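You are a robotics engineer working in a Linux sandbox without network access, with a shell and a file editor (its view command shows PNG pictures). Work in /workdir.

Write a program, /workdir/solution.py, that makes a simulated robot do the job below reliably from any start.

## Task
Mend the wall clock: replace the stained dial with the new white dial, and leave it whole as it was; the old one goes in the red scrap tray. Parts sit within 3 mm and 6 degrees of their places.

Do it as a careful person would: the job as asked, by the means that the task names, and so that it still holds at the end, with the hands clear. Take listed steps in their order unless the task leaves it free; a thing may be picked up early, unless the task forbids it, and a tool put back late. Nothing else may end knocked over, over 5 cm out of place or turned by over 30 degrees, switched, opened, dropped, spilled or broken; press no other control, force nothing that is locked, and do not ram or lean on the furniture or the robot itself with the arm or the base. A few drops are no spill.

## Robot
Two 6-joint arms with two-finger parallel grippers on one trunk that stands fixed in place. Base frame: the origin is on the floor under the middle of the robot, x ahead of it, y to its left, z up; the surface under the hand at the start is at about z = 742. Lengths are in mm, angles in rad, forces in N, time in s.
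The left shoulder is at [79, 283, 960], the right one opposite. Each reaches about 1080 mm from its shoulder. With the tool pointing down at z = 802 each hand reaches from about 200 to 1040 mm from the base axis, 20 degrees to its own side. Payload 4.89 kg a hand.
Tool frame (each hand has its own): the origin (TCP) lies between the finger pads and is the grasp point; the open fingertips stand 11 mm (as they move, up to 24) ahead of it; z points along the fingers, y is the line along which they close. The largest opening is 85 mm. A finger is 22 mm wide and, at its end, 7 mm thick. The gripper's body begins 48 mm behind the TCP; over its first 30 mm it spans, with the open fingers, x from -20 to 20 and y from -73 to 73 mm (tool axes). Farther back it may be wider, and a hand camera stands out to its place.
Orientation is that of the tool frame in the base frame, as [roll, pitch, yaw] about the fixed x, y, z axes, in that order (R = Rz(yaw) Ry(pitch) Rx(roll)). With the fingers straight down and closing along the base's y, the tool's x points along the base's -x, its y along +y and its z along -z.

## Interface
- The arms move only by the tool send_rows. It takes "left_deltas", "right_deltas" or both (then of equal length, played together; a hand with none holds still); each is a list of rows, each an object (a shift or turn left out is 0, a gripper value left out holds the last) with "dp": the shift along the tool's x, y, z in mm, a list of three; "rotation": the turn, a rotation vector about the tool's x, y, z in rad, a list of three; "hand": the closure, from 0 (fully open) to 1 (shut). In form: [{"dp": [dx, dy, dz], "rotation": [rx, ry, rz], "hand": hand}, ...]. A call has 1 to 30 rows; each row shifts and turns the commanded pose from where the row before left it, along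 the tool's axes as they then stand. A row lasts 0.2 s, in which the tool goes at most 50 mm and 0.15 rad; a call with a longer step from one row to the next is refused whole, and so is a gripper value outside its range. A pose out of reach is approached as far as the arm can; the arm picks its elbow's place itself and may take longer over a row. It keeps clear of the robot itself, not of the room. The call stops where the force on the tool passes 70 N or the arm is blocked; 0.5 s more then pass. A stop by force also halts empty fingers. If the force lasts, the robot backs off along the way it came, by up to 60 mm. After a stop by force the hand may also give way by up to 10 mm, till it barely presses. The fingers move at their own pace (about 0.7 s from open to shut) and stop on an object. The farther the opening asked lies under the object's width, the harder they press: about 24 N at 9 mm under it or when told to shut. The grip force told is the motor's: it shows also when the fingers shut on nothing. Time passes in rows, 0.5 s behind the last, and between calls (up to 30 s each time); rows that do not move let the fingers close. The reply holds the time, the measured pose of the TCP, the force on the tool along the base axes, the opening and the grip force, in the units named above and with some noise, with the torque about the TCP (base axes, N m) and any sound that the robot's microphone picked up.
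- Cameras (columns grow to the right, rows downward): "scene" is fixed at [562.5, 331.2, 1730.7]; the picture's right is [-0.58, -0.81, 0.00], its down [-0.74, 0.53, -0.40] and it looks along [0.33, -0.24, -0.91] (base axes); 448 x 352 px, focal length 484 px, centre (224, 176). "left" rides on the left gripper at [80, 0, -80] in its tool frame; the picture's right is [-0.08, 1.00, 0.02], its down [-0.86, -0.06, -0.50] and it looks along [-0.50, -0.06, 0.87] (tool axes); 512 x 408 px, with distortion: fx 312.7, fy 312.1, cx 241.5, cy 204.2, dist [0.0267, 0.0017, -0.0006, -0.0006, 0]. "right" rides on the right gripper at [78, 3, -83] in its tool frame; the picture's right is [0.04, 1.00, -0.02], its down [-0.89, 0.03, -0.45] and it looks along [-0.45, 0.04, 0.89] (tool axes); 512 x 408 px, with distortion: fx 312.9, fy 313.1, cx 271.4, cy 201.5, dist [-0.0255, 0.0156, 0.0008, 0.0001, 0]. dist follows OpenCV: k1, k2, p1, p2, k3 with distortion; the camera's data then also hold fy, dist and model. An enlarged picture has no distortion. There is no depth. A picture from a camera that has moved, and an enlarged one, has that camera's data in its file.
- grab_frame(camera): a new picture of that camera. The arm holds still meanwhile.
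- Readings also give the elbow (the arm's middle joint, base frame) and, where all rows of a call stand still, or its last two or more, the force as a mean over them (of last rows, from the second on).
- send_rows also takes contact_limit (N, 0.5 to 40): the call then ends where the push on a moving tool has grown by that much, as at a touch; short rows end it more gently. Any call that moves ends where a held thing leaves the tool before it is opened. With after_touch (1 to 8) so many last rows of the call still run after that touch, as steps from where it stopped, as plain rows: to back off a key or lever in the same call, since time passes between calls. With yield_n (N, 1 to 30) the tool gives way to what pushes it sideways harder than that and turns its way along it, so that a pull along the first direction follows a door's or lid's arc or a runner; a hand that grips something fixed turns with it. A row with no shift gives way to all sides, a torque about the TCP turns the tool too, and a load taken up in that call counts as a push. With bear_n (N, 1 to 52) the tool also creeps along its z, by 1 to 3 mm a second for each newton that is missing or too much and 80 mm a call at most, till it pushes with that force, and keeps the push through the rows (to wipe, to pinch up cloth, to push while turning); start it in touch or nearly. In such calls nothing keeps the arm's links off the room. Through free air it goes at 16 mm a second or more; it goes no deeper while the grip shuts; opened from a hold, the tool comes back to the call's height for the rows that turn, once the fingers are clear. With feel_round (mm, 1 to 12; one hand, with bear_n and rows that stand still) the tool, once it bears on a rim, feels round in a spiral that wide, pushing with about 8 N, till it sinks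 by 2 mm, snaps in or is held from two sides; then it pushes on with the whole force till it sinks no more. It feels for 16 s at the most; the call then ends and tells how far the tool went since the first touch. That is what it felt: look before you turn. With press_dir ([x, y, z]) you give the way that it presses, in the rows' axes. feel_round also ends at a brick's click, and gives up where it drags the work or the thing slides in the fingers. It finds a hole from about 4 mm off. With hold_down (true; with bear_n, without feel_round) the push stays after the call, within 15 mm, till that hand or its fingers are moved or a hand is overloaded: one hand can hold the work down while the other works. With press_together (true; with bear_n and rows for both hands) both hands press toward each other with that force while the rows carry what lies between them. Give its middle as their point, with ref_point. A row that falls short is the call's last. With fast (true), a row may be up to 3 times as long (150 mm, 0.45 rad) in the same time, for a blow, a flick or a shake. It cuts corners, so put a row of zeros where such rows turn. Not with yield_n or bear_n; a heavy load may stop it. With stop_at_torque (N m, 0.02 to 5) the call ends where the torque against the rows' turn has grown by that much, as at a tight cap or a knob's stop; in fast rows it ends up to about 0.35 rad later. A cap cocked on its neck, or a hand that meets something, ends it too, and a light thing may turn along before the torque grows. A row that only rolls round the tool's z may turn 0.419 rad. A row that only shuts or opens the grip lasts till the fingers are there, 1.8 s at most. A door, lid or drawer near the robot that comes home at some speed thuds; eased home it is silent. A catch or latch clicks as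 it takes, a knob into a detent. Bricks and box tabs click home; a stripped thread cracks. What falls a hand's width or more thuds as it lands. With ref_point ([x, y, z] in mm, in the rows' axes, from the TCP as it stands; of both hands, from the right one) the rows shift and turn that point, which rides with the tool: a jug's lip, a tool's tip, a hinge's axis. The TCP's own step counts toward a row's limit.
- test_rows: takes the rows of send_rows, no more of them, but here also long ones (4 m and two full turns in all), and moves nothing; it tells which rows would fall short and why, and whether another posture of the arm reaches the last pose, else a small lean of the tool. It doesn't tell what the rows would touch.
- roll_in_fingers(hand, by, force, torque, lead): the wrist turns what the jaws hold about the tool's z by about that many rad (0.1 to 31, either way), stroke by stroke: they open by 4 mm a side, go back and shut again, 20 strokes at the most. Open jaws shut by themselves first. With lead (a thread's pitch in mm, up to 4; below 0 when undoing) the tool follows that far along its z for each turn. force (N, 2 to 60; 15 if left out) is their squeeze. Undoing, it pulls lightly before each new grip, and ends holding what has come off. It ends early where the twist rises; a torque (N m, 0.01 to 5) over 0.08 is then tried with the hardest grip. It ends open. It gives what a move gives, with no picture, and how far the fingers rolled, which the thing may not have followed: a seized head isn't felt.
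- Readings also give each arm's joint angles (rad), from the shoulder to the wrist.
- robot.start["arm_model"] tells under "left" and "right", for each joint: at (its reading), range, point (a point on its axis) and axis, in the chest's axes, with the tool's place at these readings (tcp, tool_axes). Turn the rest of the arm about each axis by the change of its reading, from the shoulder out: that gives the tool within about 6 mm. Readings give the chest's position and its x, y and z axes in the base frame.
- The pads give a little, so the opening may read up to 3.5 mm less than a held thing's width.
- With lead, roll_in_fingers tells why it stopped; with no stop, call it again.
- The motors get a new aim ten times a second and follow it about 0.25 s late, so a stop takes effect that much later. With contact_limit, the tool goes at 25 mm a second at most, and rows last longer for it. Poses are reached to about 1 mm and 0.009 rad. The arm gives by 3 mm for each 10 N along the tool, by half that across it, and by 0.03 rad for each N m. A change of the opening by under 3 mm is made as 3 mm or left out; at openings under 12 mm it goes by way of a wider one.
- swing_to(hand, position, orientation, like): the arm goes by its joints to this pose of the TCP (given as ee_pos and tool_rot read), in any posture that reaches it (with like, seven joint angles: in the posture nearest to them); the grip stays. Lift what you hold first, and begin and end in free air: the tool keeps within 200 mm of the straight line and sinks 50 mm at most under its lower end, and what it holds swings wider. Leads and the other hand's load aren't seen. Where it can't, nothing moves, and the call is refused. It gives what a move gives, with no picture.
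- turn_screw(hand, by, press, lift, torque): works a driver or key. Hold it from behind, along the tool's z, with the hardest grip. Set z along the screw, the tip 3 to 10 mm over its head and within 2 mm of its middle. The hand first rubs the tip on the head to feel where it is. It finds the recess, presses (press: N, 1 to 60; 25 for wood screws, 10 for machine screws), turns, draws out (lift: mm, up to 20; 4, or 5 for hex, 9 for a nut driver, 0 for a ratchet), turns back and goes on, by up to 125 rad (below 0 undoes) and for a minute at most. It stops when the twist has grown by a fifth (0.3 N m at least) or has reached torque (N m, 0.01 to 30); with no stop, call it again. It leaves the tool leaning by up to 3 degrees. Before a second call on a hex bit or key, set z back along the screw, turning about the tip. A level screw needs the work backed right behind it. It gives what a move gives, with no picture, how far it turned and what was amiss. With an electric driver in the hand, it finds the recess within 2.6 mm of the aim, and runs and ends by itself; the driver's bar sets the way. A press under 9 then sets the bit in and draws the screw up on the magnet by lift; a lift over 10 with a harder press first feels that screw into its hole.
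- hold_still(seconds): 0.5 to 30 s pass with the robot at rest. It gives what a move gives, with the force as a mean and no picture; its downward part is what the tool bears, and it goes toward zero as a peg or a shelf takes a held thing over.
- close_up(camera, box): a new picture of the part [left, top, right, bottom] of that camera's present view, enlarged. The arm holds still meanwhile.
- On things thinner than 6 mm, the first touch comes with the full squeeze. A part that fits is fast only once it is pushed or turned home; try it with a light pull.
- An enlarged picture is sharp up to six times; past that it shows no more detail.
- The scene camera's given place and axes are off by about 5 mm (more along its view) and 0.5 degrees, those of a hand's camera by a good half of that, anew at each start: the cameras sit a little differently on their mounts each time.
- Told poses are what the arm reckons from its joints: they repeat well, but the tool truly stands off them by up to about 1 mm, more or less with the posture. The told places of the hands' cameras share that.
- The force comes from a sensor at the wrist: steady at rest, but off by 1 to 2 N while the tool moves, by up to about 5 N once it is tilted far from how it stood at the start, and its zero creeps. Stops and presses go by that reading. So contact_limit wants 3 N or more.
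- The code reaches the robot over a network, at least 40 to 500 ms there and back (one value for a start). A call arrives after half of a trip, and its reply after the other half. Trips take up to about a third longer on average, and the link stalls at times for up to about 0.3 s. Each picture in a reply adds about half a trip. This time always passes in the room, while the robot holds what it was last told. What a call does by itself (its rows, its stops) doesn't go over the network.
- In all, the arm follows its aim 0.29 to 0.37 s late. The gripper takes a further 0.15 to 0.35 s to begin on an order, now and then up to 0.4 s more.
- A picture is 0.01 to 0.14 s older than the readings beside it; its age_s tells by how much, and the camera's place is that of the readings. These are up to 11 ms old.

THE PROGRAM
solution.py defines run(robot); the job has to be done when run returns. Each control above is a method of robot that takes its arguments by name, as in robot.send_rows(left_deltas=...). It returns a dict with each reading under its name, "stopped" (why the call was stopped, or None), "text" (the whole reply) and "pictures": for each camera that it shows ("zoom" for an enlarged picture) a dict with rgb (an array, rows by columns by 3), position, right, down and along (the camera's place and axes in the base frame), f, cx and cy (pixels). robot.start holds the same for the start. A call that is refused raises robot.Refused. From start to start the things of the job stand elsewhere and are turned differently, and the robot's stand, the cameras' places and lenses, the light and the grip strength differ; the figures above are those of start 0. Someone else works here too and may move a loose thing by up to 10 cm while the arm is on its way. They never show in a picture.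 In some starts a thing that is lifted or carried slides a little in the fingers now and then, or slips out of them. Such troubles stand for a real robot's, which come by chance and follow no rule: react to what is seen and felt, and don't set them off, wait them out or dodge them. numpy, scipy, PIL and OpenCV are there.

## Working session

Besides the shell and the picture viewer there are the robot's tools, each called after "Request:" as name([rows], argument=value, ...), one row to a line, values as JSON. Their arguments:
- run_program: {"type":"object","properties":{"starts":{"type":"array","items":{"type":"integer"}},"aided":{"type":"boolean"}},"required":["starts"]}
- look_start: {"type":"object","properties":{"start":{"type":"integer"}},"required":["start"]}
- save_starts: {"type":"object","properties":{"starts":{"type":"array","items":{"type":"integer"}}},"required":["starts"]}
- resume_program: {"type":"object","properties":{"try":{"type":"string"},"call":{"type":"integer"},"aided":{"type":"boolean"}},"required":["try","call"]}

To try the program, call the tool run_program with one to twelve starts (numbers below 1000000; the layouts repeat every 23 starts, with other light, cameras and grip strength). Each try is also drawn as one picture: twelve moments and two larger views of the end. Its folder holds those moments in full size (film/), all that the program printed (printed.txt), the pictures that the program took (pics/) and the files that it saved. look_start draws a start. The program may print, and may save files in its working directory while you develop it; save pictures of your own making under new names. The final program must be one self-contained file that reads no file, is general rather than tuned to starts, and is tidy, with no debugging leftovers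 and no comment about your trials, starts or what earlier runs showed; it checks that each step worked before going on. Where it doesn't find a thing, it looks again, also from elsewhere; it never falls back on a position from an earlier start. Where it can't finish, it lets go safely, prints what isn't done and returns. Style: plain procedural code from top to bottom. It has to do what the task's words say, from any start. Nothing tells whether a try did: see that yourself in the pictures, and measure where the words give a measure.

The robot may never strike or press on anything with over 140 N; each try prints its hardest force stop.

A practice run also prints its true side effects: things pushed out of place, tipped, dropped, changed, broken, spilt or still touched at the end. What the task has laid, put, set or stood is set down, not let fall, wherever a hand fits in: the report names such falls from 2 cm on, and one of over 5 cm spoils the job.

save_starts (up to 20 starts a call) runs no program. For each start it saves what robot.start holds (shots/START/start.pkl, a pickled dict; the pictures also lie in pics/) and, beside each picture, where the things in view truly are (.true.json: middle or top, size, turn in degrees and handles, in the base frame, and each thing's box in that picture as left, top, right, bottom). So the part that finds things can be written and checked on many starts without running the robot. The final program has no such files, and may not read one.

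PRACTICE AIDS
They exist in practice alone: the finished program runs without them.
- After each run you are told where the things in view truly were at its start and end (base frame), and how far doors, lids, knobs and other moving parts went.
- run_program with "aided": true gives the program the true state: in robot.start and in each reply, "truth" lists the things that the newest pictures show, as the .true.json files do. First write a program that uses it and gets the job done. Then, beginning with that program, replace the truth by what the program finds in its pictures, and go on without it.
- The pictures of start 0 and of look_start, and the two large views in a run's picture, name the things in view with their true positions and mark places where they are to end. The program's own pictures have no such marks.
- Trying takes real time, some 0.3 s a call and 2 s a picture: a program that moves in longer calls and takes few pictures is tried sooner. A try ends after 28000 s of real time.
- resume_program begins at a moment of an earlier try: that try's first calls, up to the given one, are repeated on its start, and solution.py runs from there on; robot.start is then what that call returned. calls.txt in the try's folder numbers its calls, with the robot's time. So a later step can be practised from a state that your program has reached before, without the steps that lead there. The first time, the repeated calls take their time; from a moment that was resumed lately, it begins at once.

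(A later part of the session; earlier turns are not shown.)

View /workdir/tmp/t137.png

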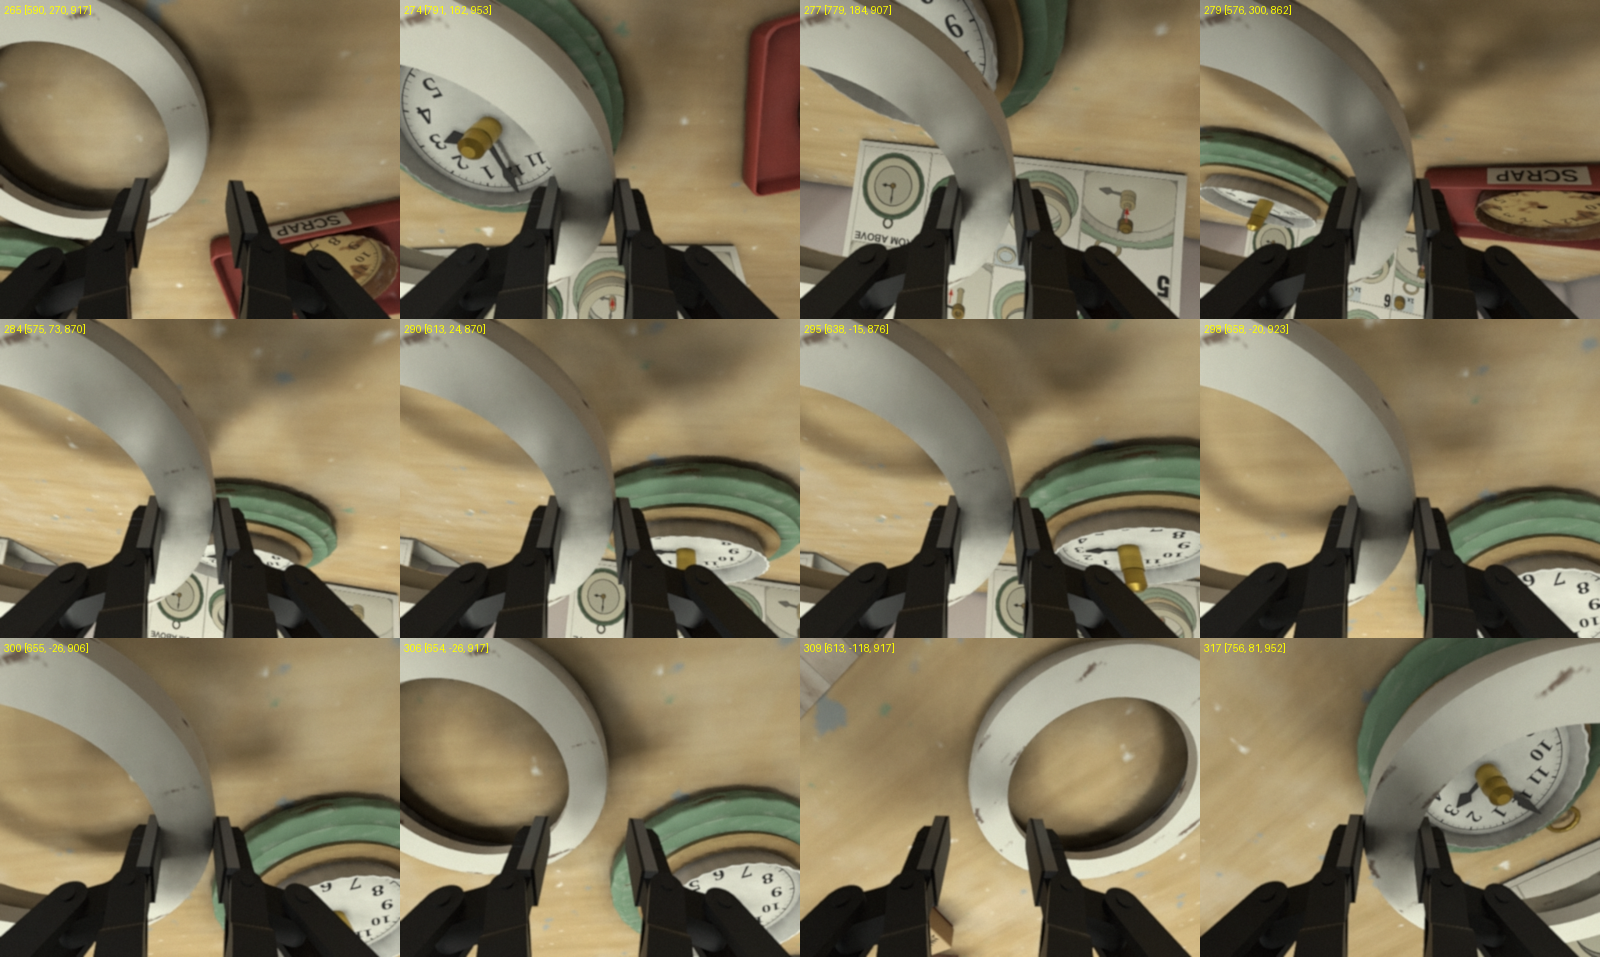

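```bash
cd /workdir && cat src/60_find.py
```

```text
# ---------------------------------------------------------------- finding things

# How far a fit may shift and turn a part that lies flat, and one that does not.
FLAT = [3, 3, 0.5, 0, 0, 0.1]
FREE = [3, 3, 3, 0.04, 0.04, 0.1]
# Grades of agreement: marks for edges, a match for numerals.
POOR_MARK, FAIR_MARK, GOOD_MARK, CLEAR_MARK = 0.3, 0.42, 0.5, 0.64
FAIR_MATCH = 0.33
# Where a hand's camera looks at the clock from: turn, lean and distance.
SURVEY_SIDES = ((0, 0, 230), (1.3, -0.4, 200), (0, -0.4, 200), (-1.5, 0.2, 200), (-0.7, 0, 260), (0.7, 0, 260))


def set_clock(w, pose):
    """Take the case to stand at this pose, and what is on it to have moved along."""
    change = pose @ inverse(w.pose["case"])
    for name in ["case"] + w.stack:
        w.pose[name] = change @ w.pose[name]


def seat_all(w, pose):
    """Take the case to stand at this pose, with all parts on their seats."""
    w.pose["case"] = pose
    w.pose.update({name: seat_of(w, name) for name in w.stack})


def spot_clock(w, view):
    """Find the clock and its rough size in a picture from afar."""
    eye = place_of(view.pose)
    rise = eye[2] - w.bench
    middle = eye - rise * view.pose[:3, 2] / view.pose[2, 2]
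    seeds = scatter(level(middle), 0.5 * rise, 6, heights=(-0.05 * rise, 0, 0.05 * rise))
    pose, mark = search(w, [view], clock_shape(w), seeds, 6, [4, 4, 0.025 * rise, 0, 0, 0])
    if mark < FAIR_MARK:
        return False
    ratio = rise / (eye[2] - pose[2, 3])
    w.scale *= ratio
    seat_all(w, level(eye + ratio * (place_of(pose) - eye)))
    return True


def survey_clock(w):
    """Measure the clock's pose and size, the bench's height and the main hand's camera, from several sides."""
    shape, top = clock_shape(w), 50 * UP * w.scale
    target = place_of(w.pose["case"]) + top
    outward = bearing(target - w.shoulder[w.main])
    views, rays = [], []
    for turn, lean, distance in SURVEY_SIDES:
        view = go_and_see(w, w.main, target, distance, outward + np.pi + turn, lean)
        seeds = scatter(level(target - top), 120, 4, heights=(-12, 0, 12))
        pose, mark = search(w, [view], shape, seeds, 4, [3, 3, 6, 0, 0, 0])
        if mark > FAIR_MARK:
            if views and np.linalg.norm(place_of(pose) + top - target) > 25:
                views, rays = [], []
            target = place_of(pose) + top
            views.append(view)
            rays.append(target - place_of(view.pose))
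        if len(views) == 4:
            break
    if len(views) < 3:
        raise Setback("the clock was not seen well from near")
    eyes, rays = np.array([place_of(view.pose) for view in views]), np.array(rays)
    crossing = np.c_[np.tile(np.eye(3), (len(views), 1)), -rays.ravel()]
    *middle, ratio = np.linalg.lstsq(crossing, eyes.ravel(), rcond=None)[0]
    w.scale *= ratio
    foot = np.array(middle) - top * ratio
    noon, _ = max((read_noon(w, view, level(foot + 32 * UP * w.scale)) for view in views), key=lambda result: result[1])
    pose = level(foot, yaw_of(noon))

    def poses_at(x):
        cameras = [inverse(view.told @ w.tweak[w.main] @ frame(x[5:8], x[8:])) for view in views]
        clock = pose @ level(x[:3], x[3]) @ np.diag([w.scale + x[4]] * 3 + [1])
        return [camera @ clock for camera in cameras] + [camera @ view.tool for camera, view in zip(cameras, views)]

    x = fit([(view, shape) for view in views] + [finger_sight(view) for view in views], poses_at,
            [5, 5, 5, 0.05, 0.03, 2, 2, 2, 0.01, 0.01, 0.01], reach=2.5)
    w.tweak[w.main] = w.tweak[w.main] @ frame(x[5:8], x[8:])
    w.scale += x[4]
    seat_all(w, pose @ level(x[:3], x[3]))
    w.bench = w.pose["case"][2, 3]
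    for view in views:
        view.pose = view.told @ w.tweak[w.main]
    if min(mark_of(w, [view], shape, w.pose["case"]) for view in views) < GOOD_MARK:
        raise Setback("the pictures of the clock do not agree")


def align_scene_camera(w, view):
    """Shift the scene camera's place so that it sees the clock where it was measured."""
    seeds = scatter(w.pose["case"], 36, 4, heights=(-15, 0, 15))
    pose, mark = search(w, [view], clock_shape(w), seeds, 4, [3, 3, 6, 0, 0, 0], tries=1)
    if mark > FAIR_MARK:
        view.pose = frame(place_of(w.pose["case"]) - place_of(pose)) @ view.pose
        w.tweak["scene"] = inverse(view.told) @ view.pose


def read_clock_turn(w, views):
    """Update how the clock is turned, from its dial or else from the case's own marks. Returns whether that worked."""
    if w.stack and w.stack[0] in DIALS:
        pose, match = read_noon(w, views[0], w.pose[w.stack[0]])
        pose = refine(w, views[:1], clock_shape(w, w.stack[0]), pose, [0, 0, 0, 0, 0, 0.02])
        pose, sure = pose @ inverse(w.pose[w.stack[0]]) @ w.pose["case"], match > FAIR_MATCH
    else:
        marks = make_shape([NOON_MARKS], SHAPES["case"].tubes)
        turned = scatter(w.pose["case"], 0, 1, np.arange(-0.7, 0.7, 0.01))
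        pose, mark = search(w, views[-1:], marks, turned, 1.5, [0.1, 0.1, 0.3, 0, 0, 0.01], tries=3)
        sure = mark > FAIR_MARK and in_sight(w, views[-1], pose, NOON_MARKS) > 0.7
    if sure:
        set_clock(w, level(place_of(w.pose["case"]), yaw_of(pose)))
    return sure


def track_clock(w, views):
    """Update the clock's pose from these pictures, the first of them a wide one. Returns whether it is now known."""
    shape, before, was_known = clock_shape(w), w.pose["case"], w.clock_known
    w.clock_known = False
    for reach, spacing in ((4, 2), (140, 4)):
        seeds = scatter(before, reach, spacing)
        pose, mark = search(w, views[:1], shape, seeds, spacing, [2, 2, 0, 0, 0, 0], tries=1 + reach // 40)
        if mark > FAIR_MARK:
            break
    else:
        return False
    if in_sight(w, views[0], pose, 63 * UP[None]):
        set_clock(w, refine(w, views, shape, pose, [1, 1, 0, 0, 0, 0]))
        w.clock_known = read_clock_turn(w, views) or (was_known and apart(pose, before) < 2.5)
        set_clock(w, refine(w, views, shape, w.pose["case"], [1, 1, 0, 0, 0, 0]))
    elif apart(pose, before) < 4:
        w.clock_known = was_known
    else:
        set_clock(w, pose)
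    return w.clock_known


def read_pointers(w, view):
    """Update where the pointers on the clock point, as far as this picture shows them."""
    for name in set(w.stack) & set(POINTERS):
        pose, mark = read_blade(w, [view], clock_shape(w, name), w.pose[name])
        if mark > GOOD_MARK and in_sight(w, view, w.pose[name], blade_of(SHAPES[name])) > 0.7:
            w.pose[name] = pose


def dial_has_risen(w, view, height):
    """Whether this picture shows the clock's dial about so far up the post, level or not, rather than on its seat."""
    seat, spread = w.pose[w.stack[0]], [0.7, 0.7, 1, 0.02, 0.02, 0]
    slants = np.arange(-0.24, 0.25, 0.04)
    seated, risen = (search(w, [view], DIAL, seeds, 2, spread, tries=1)
                     for seeds in (seat[None], seat @ frame(height * UP, grid(slants, slants, [0]))))
    return risen[1] > max(FAIR_MARK, seated[1]) and risen[0][2, 3] > seat[2, 3] + height / 2


def red_footprint(w, view, points):
    """For points on the bench: 1 where the red tray may stand, -1 where it does not, 0 where that is hidden."""
    colours, seen = flatten(view, map_plane(w.bench))
    bare = colours[seen & on_bench(w) & (terrain(w) <= w.bench)] + 4
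    limit = 0.82 * np.percentile(bare[:, 1] / bare[:, 0], 65) if len(bare) else 0
    red, other = True, False
    for height in (TRAY_FLOOR, TRAY_RIM):
        colours, seen = flatten(view, points + height * UP)
        colours = cv2.GaussianBlur(colours, (0, 0), 0.8) + 4
        reddish = colours[..., 1] / colours[..., 0] < limit
        red, other = red & reddish & seen, other | (~reddish & seen)
    return red.astype(np.float32) - other


def spot_tray(w, view):
    """Find the tray as the largest red rectangle on the bench."""
    red = ndimage.binary_opening(ndimage.binary_fill_holes(red_footprint(w, view, map_plane(w.bench)) > 0), disc(8))
    labels, count = ndimage.label(red)
    if not count:
        return False
    cells = MAP_CELLS[labels == 1 + np.bincount(labels.ravel())[1:].argmax()]
    middle, size, degrees = cv2.minAreaRect(cells.astype(np.float32))
    if min(size) < 130 * w.scale or max(size) > 260 or len(cells) * CELL ** 2 < 0.9 * size[0] * size[1]:
        return False
    w.pose["tray"], w.tray_size = level((*middle, w.bench), np.radians(degrees)), np.array(size)
    return True


def track_tray(w, view):
    """Update the tray's pose from a picture that shows part of it. Returns whether it does."""
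    steps = np.arange(-260, 261, 2.0)
    shifts = grid(steps, steps, [0]).reshape(len(steps), -1, 3)
    footprint = red_footprint(w, behind(w, view, "stained dial"), apply(w.pose["tray"], shifts))
    window, results = 2 * np.round(w.tray_size / 4 - 0.5) + 1, []
    for turn in level((0, 0, 0), np.radians(np.arange(-45, 46, 2.5))):
        turned = sample(footprint, (apply(turn, shifts)[..., 1::-1] - steps[0]) / 2)
        red, other = (ndimage.uniform_filter(np.maximum(sign * turned, 0), window) for sign in (1, -1))
        merit = red - other - 1e-4 * np.linalg.norm(shifts, axis=2) - 0.02 * abs(yaw_of(turn))
        best = np.unravel_index(merit.argmax(), merit.shape)
        results.append((merit[best], red[best] > max(0.08, 4 * other[best]), turn @ frame(shifts[best])))
    _, sure, change = max(results, key=lambda result: result[0])
    if sure:
        w.pose["tray"] = w.pose["tray"] @ change
    return sure


def is_white(w, view, pose):
    """Whether the dial at this pose has the white face."""
    face = np.arange(12, 30, 2)[:, None, None] * heading(np.arange(0, 6.28, 0.2)) + 3 * UP
    colours, seen = flatten(view, apply(pose, face * w.scale))
    return seen.any() and np.median(colours[seen][:, 2] / (colours[seen][:, 0] + 1)) > 0.68


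def confirmed(w, views, name, pose, mark, spread):
    """A pose that a search came up with, turned as the numerals or the blade show; or None if this is not that part."""
    if name in DIALS:
        view = max(views, key=lambda each: in_sight(w, each, pose, DIAL.edges))
        pose, match = read_noon(w, view, pose)
        sure = mark > POOR_MARK and match > FAIR_MATCH and is_white(w, view, pose) == (name == "white dial")
        return refine(w, views, DIAL, pose, spread) if sure else None
    if name in POINTERS:
        pose, blade_mark = read_blade(w, views, SHAPES[name], pose)
        return pose if min(mark, blade_mark) > FAIR_MARK else None
    return pose @ level((0, 0, 0), yaw_of(inverse(pose) @ w.pose[name])) if mark > FAIR_MARK else None


def spot_white_dial(w, camera):
    """Find the white dial: enlarge the palest round patches in a camera's picture till one shows its face."""
    colours, seen = flatten(w.last_view[camera], map_plane(w.bench + 6))
    pale, seen = np.log(colours[..., 2] + 10) * seen, seen.astype(np.float32)
    inner, around = (cv2.filter2D(np.dstack([pale, seen]), -1, kernel / kernel.sum()) for kernel in
                     (disc(52), disc(96) & ~np.pad(disc(76), 5)))
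    merit = inner[..., 0] / (inner[..., 1] + 1e-3) - around[..., 0] / (around[..., 1] + 1e-3)
    merit *= (inner[..., 1] > 0.7) & (around[..., 1] > 0.3)
    merit[np.linalg.norm(MAP_CELLS - place_of(w.pose["case"])[:2], axis=2) < 150] = 0
    for _ in range(3):
        spot = level((*MAP_CELLS.reshape(-1, 2)[merit.argmax()], w.bench))
        merit[np.linalg.norm(MAP_CELLS - place_of(spot)[:2], axis=2) < 80] = 0
        view = look_closely(w, camera, apply(spot, grid((-75, 75), (-75, 75), [0])))
        pose, mark = search(w, [view], DIAL, scatter(spot, 24, 2), 2, [3, 3, 5, 0, 0, 0])
        pose = confirmed(w, [view], "white dial", pose, mark, FLAT)
        if pose is not None:
            w.pose["white dial"] = level((*pose[:2, 3], w.bench), yaw_of(pose))
            return True
    return False


def corners_of(w, name, pose, margin):
    """The corners of a box round a part."""
    middles, radii, heights = bulk_of(w, name, np.eye(4))
    half = radii[0] + margin
    return apply(pose, grid((-half, (middles[:, 0] + radii).max()), (-half, half), (0, heights[0])))


def mark_needed(w, name, pose):
    """How well a loose part's edges have to match: a dial has its numerals too, and a hub looks much like the cap."""
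    if name == "cap":
        return CLEAR_MARK if near_post(w, place_of(pose)) else FAIR_MARK if tilt_of(pose) > 0.7 else GOOD_MARK
    return POOR_MARK if name in DIALS else GOOD_MARK


def find_lying(w, hand, view, name):
    """Update the pose of a loose part that is still about where it was. Returns whether it is."""
    shape, spread = SHAPES[name], FLAT[:5] + [0.1 * (name in POINTERS)]
    seeds = scatter(w.pose[name], 12, 2, (-0.2, 0, 0.2) if name in POINTERS else (0,))
    pose, mark = search(w, [view], shape, seeds, 2, spread, level(place_of(w.pose[name])))
    if name in SMALL and mark > POOR_MARK:
        view = look_closely(w, hand, corners_of(w, name, pose, 8))
        pose, mark = search(w, [view], shape, pose[None], 1, np.multiply(spread, 0.4), level(place_of(pose)))
    pose = confirmed(w, [view], name, pose, mark, FLAT)
    if pose is None or mark < mark_needed(w, name, pose):
        return False
    w.pose[name] = pose
    return True


def middle_of(w, name, pose):
    return place_of(pose @ frame(BULK[name][0][3] / 2 * w.scale * UP))


def brass_points(w, views, name, spot, reach):
    """The points near a spot at which all views show a lump of brass, as of a small part; and how clearly they do."""
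    steps = np.arange(-reach - 21, reach + 22, 1.5)
    points = grid(w.bench + np.arange(4, 82, 2), spot[1] + steps, spot[0] + steps)[:, ::-1]
    merit = np.inf
    for view in views:
        colours, seen = flatten(view, points.reshape(-1, len(steps), 3))
        _, green, blue = np.moveaxis(cv2.GaussianBlur(colours, (0, 0), 0.7), 2, 0)
        yellow = ndimage.grey_opening(ndimage.grey_closing((green - blue) / (green + 6), 7), 5)
        patches = ndimage.white_tophat(np.maximum(yellow, np.percentile(yellow, 80)), 21)
        patches = cv2.GaussianBlur(patches * seen, (0, 0), 3)
        bands = [np.minimum(np.roll(patches, shift, (0, 1)), np.roll(patches, -shift, (0, 1)))
                 for shift in np.round(13 * heading(np.arange(8) * np.pi / 8)[:, :2]).astype(int)]
        merit = np.minimum(merit, (patches - np.max(bands, axis=0)).ravel())
    points, merit = points[merit > 0.07], merit[merit > 0.07]
    good = np.linalg.norm((points - spot)[:, :2], axis=1) < reach
    good &= points[:, 2] < terrain(w, [name], points[:, :2], 10) + 16
    good &= ~taken(w, name, frame(points - middle_of(w, name, np.eye(4))))
    for other in set(SMALL) - {name, *w.stack}:
        good &= np.linalg.norm((points - middle_of(w, other, w.pose[other]))[:, :2], axis=1) > 14
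    return points[good], merit[good]


def tumbled_poses(w, views, name, spot, reach, count):
    """Random poses of a small part, any way up, whose middles lie where the views show brass."""
    points, merit = brass_points(w, views, name, spot, reach)
    weights = np.r_[merit, 0.01] ** 12
    middles = w.dice.choice(np.vstack([points, spot]), count, p=weights / weights.sum())
    middles += w.dice.uniform(-0.8, 0.8, (count, 3))
    turns = w.dice.normal(size=(count, 4))
    turns[::8, :2] = 0
    return frame(middles, Rotation.from_quat(turns).as_rotvec()) @ frame(-middle_of(w, name, np.eye(4)))


def leaning_poses(w, name, spot, reach, count):
    """Random poses in which a dial or the bezel may have come to rest near a spot."""
    slant = w.dice.normal(0, 0.2, (count, 3)) * [1, 1, 0] * (w.dice.random((count, 1)) < 0.9)
    offsets = reach * np.sqrt(w.dice.random((count, 1))) * heading(w.dice.uniform(0, 2 * np.pi, count))
    poses = frame(spot + offsets, slant)
    hull, heights = apply(poses, hull_of(w, name)), terrain(w, [name, "clutter"], margin=w.dice.choice([-3, 1]))
    return raised(poses, (map_value(heights, hull) - hull[..., 2]).max(1))


def look_from_two_sides(w, hand, name, spot, reach):
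    """Two enlarged pictures of where a part may lie."""
    region = spot + (reach + np.abs(hull_of(w, name)).max()) * heading(np.arange(0, 6.28, 0.5))
    yaw = bearing(w.shoulder[hand] - spot) + w.dice.uniform(-0.5, 0.5)
    views = []
    for turn in sorted((-0.9, 0.9), key=lambda each: abs(wrap(yaw + each - yaw_of(w.aim[hand])))):
        go_and_see(w, hand, spot, 130 + 0.4 * np.ptp(region[:, 0]), yaw + turn, -0.2 * (name in SMALL and reach < 50))
        views.append(look_closely(w, hand, region))
    return views


def near_post(w, points):
    return np.linalg.norm((points - place_of(w.pose["case"]))[..., :2], axis=-1) < 14


def taken(w, name, poses):
    """Which of a part's poses put it where similar parts are known to be."""
    middles = middle_of(w, name, poses)
    if name in SMALL:
        return near_post(w, middles) & (middles[..., 2] < middle_of(w, name, seat_of(w, name))[2] - 3)
    other = DIALS[name == DIALS[0]]
    return (name in DIALS) & (np.linalg.norm(middles - middle_of(w, other, w.pose[other]), axis=-1) < 8)


def hunt(w, views, name, spot, reach):
    """The best-fitting pose and its mark for a part that may lie anyhow near a spot, or be back on its seat."""
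    seeds, spacing = [scatter(seat_of(w, name), 0, 1, np.arange(0, 6.28, 0.1))], 1.2 if name == "cap" else 2.5
    for _ in range(4 + reach // 8):
        if name in SMALL:
            poses = tumbled_poses(w, views, name, spot, reach, 20000)
        else:
            poses = leaning_poses(w, name, spot, reach, 20000)
        poses = poses[~taken(w, name, poses)]
        seeds.append(poses[np.argsort(-marks_of(w, views, SHAPES[name], poses, 0.6 * spacing))[:400]])
    spread = [1, 1, 1, 0.15, 0.15, 0.15 * (name in POINTERS)] if name in SMALL else FREE[:5] + [0]
    return search(w, views, SHAPES[name], np.vstack(seeds), spacing, spread, tries=int(40 / spacing))


def likely_spots(w, hand, name, spot, reach):
    """The places near a spot that deserve a closer look for a part, the likeliest first."""
    views = look_from_two_sides(w, hand, name, spot, reach)
    if name not in SMALL:
        pose, mark = hunt(w, views, name, spot, reach)
        return [place_of(pose)] if mark > POOR_MARK else []
    points, merit = brass_points(w, views, name, spot, reach)
    spots = []
    for point in points[np.argsort(-merit)]:
        if all(np.linalg.norm((point - other)[:2]) > 16 for other in spots):
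            spots.append(point)
    return sorted(spots, key=lambda point: near_post(w, point))


def find_again(w, hand, name):
    """Find a part that was moved or has fallen, ever farther from where it was. Returns whether that worked."""
    last = place_of(w.pose[name])
    regions = [(last, 50)] * (name not in SMALL) + [(last, 130)]
    regions += [(last + 180 * way, 130) for way in heading(np.arange(6) * np.pi / 3)]
    for middle, reach in regions:
        middle[2] = min(terrain(w, [name], middle[:2]), w.bench + 35)
        off_bench = inside_border(w.front, middle) < -60 or inside_border(w.wall, middle) < 40
        if off_bench or np.linalg.norm((middle - w.shoulder[hand])[:2]) > 1050:
            continue
        for spot in likely_spots(w, hand, name, middle, reach):
            views = look_from_two_sides(w, hand, name, spot, 14)
            pose, mark = hunt(w, views, name, spot, 14)
            pose = confirmed(w, views, name, pose, mark, FREE)
            if pose is None or taken(w, name, pose) or mark < mark_needed(w, name, pose):
                continue
            w.pose[name] = pose
            if apart(pose, w.pose["case"]) < 4 and pose[2, 3] < w.bench + (31 if name == "bezel" else 62) * w.scale:
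                w.stack.append(name)
            elif whereabouts(w, name) == "bench":
                w.pose[name] = level((*pose[:2, 3], w.bench), yaw_of(pose))
            return True
    return False


def locate(w, hand, name):
    """Find a thing: from where the hand is, then from other places."""
    view = look(w, hand)
    if name not in ("tray", "case", *w.stack):
        if find_lying(w, hand, view, name) or find_again(w, hand, name):
            return
        raise Setback(f"the {name} was not found")
    for distance, turn in ((280, 0), (260, -1.5), (260, 1.5), (380, 0), (200, 0)):
        if name == "tray" and track_tray(w, view):
            return
        if name != "tray" and track_clock(w, [view]):
            read_pointers(w, view)
            return
        view = go_and_see(w, hand, place_of(w.pose[name]), distance, w.ahead + np.pi + turn)
    raise Setback(f"the {name} was not found")


def measure_grip(w, view):
    """Update how the held part sits in the fingers. Returns whether the picture shows that."""
    name, pose = w.held, view.tool @ inverse(w.grip)
    w.pose[name] = pose
    pivot = view.tool @ frame((0, 0, 19), (0, np.arctan2(w.grip[2, 0], w.grip[2, 2]), 0))
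    if name in SMALL:
        turns = np.arange(-0.3, 0.31, 0.1) if name in POINTERS else [0]
        slips = grid(np.arange(-9, 9.1, 1.5), [0], np.arange(-6, 6.1, 2), [0], np.arange(-0.6, 0.61, 0.15), turns)
        spacing, spread = 1.5, [1.5, 0.4, 1.5, 0.01, 0.1, 0.1 * (name in POINTERS)]
    else:
        slips = grid(np.arange(-12, 13, 4), [0], (-4, 0, 4),
                     (-0.08, 0, 0.08), np.arange(-0.6, 0.61, 0.075), (-0.06, 0, 0.06))
        spacing, spread = 3, [2, 1, 2, 0.04, 0.05, 0.04]
    seeds = pivot @ frame(slips[:, :3], slips[:, 3:]) @ inverse(pivot) @ pose
    as_before = search(w, [view], SHAPES[name], pose[None], spacing / 2, np.multiply(spread, 0.5), pivot)
    slid = search(w, [view], SHAPES[name], seeds, spacing, spread, pivot, tries=10)
    for result in (slid, as_before) if slid[1] > as_before[1] + 0.02 else (as_before, slid):
        found = confirmed(w, [view], name, *result, FREE)
        if found is not None:
            w.pose[name], w.grip = found, inverse(found) @ view.tool
            return True
    return False


def take_stock(w):
    """Find the clock, the white dial and the tray, and map the bench."""
    w.bench, w.scale = BENCH_ABOUT, 1.0
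    seat_all(w, np.eye(4))
    first = {hand: make_view(w, hand, w.robot.start["pictures"][hand]) for hand in HANDS}
    if not any(spot_clock(w, look(w, camera)) for camera in ("scene", *HANDS)):
        face(w, 800 * heading(bearing(sum(place_of(view.tool) for view in first.values()))))
        raise Setback("the clock was not found")
    face(w, place_of(w.pose["case"]))
    for hand in HANDS:
        align_to_fingers(w, hand, [first[hand], look(w, hand)])
    w.main = min(HANDS, key=lambda hand: np.linalg.norm(place_of(w.pose["case"]) - w.shoulder[hand]))
    map_bench(w, [look(w, "scene"), *first.values(), *(w.last_view[hand] for hand in HANDS)])
    survey_clock(w)
    rest(w, w.main)
    align_scene_camera(w, look(w, "scene"))
    views = [w.last_view["scene"], *first.values(), *(look(w, hand) for hand in HANDS)]
    for name in ("tray", "white dial"):
        for camera, aside in (("scene", 0), ("left", 280), ("right", -280), ("left", 0), ("right", -450)):
            if camera in HANDS:
                beside = level(place_of(w.pose["case"]), bearing(w.front[0])) @ frame((40, aside, 0))
                go_and_see(w, camera, place_of(beside), 420, yaw_of(beside) + np.pi)
            if spot_tray(w, w.last_view[camera]) if name == "tray" else spot_white_dial(w, camera):
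                break
        else:
            raise Setback(f"the {name} was not found")
    map_bench(w, views)
    w.stock_taken = True
```

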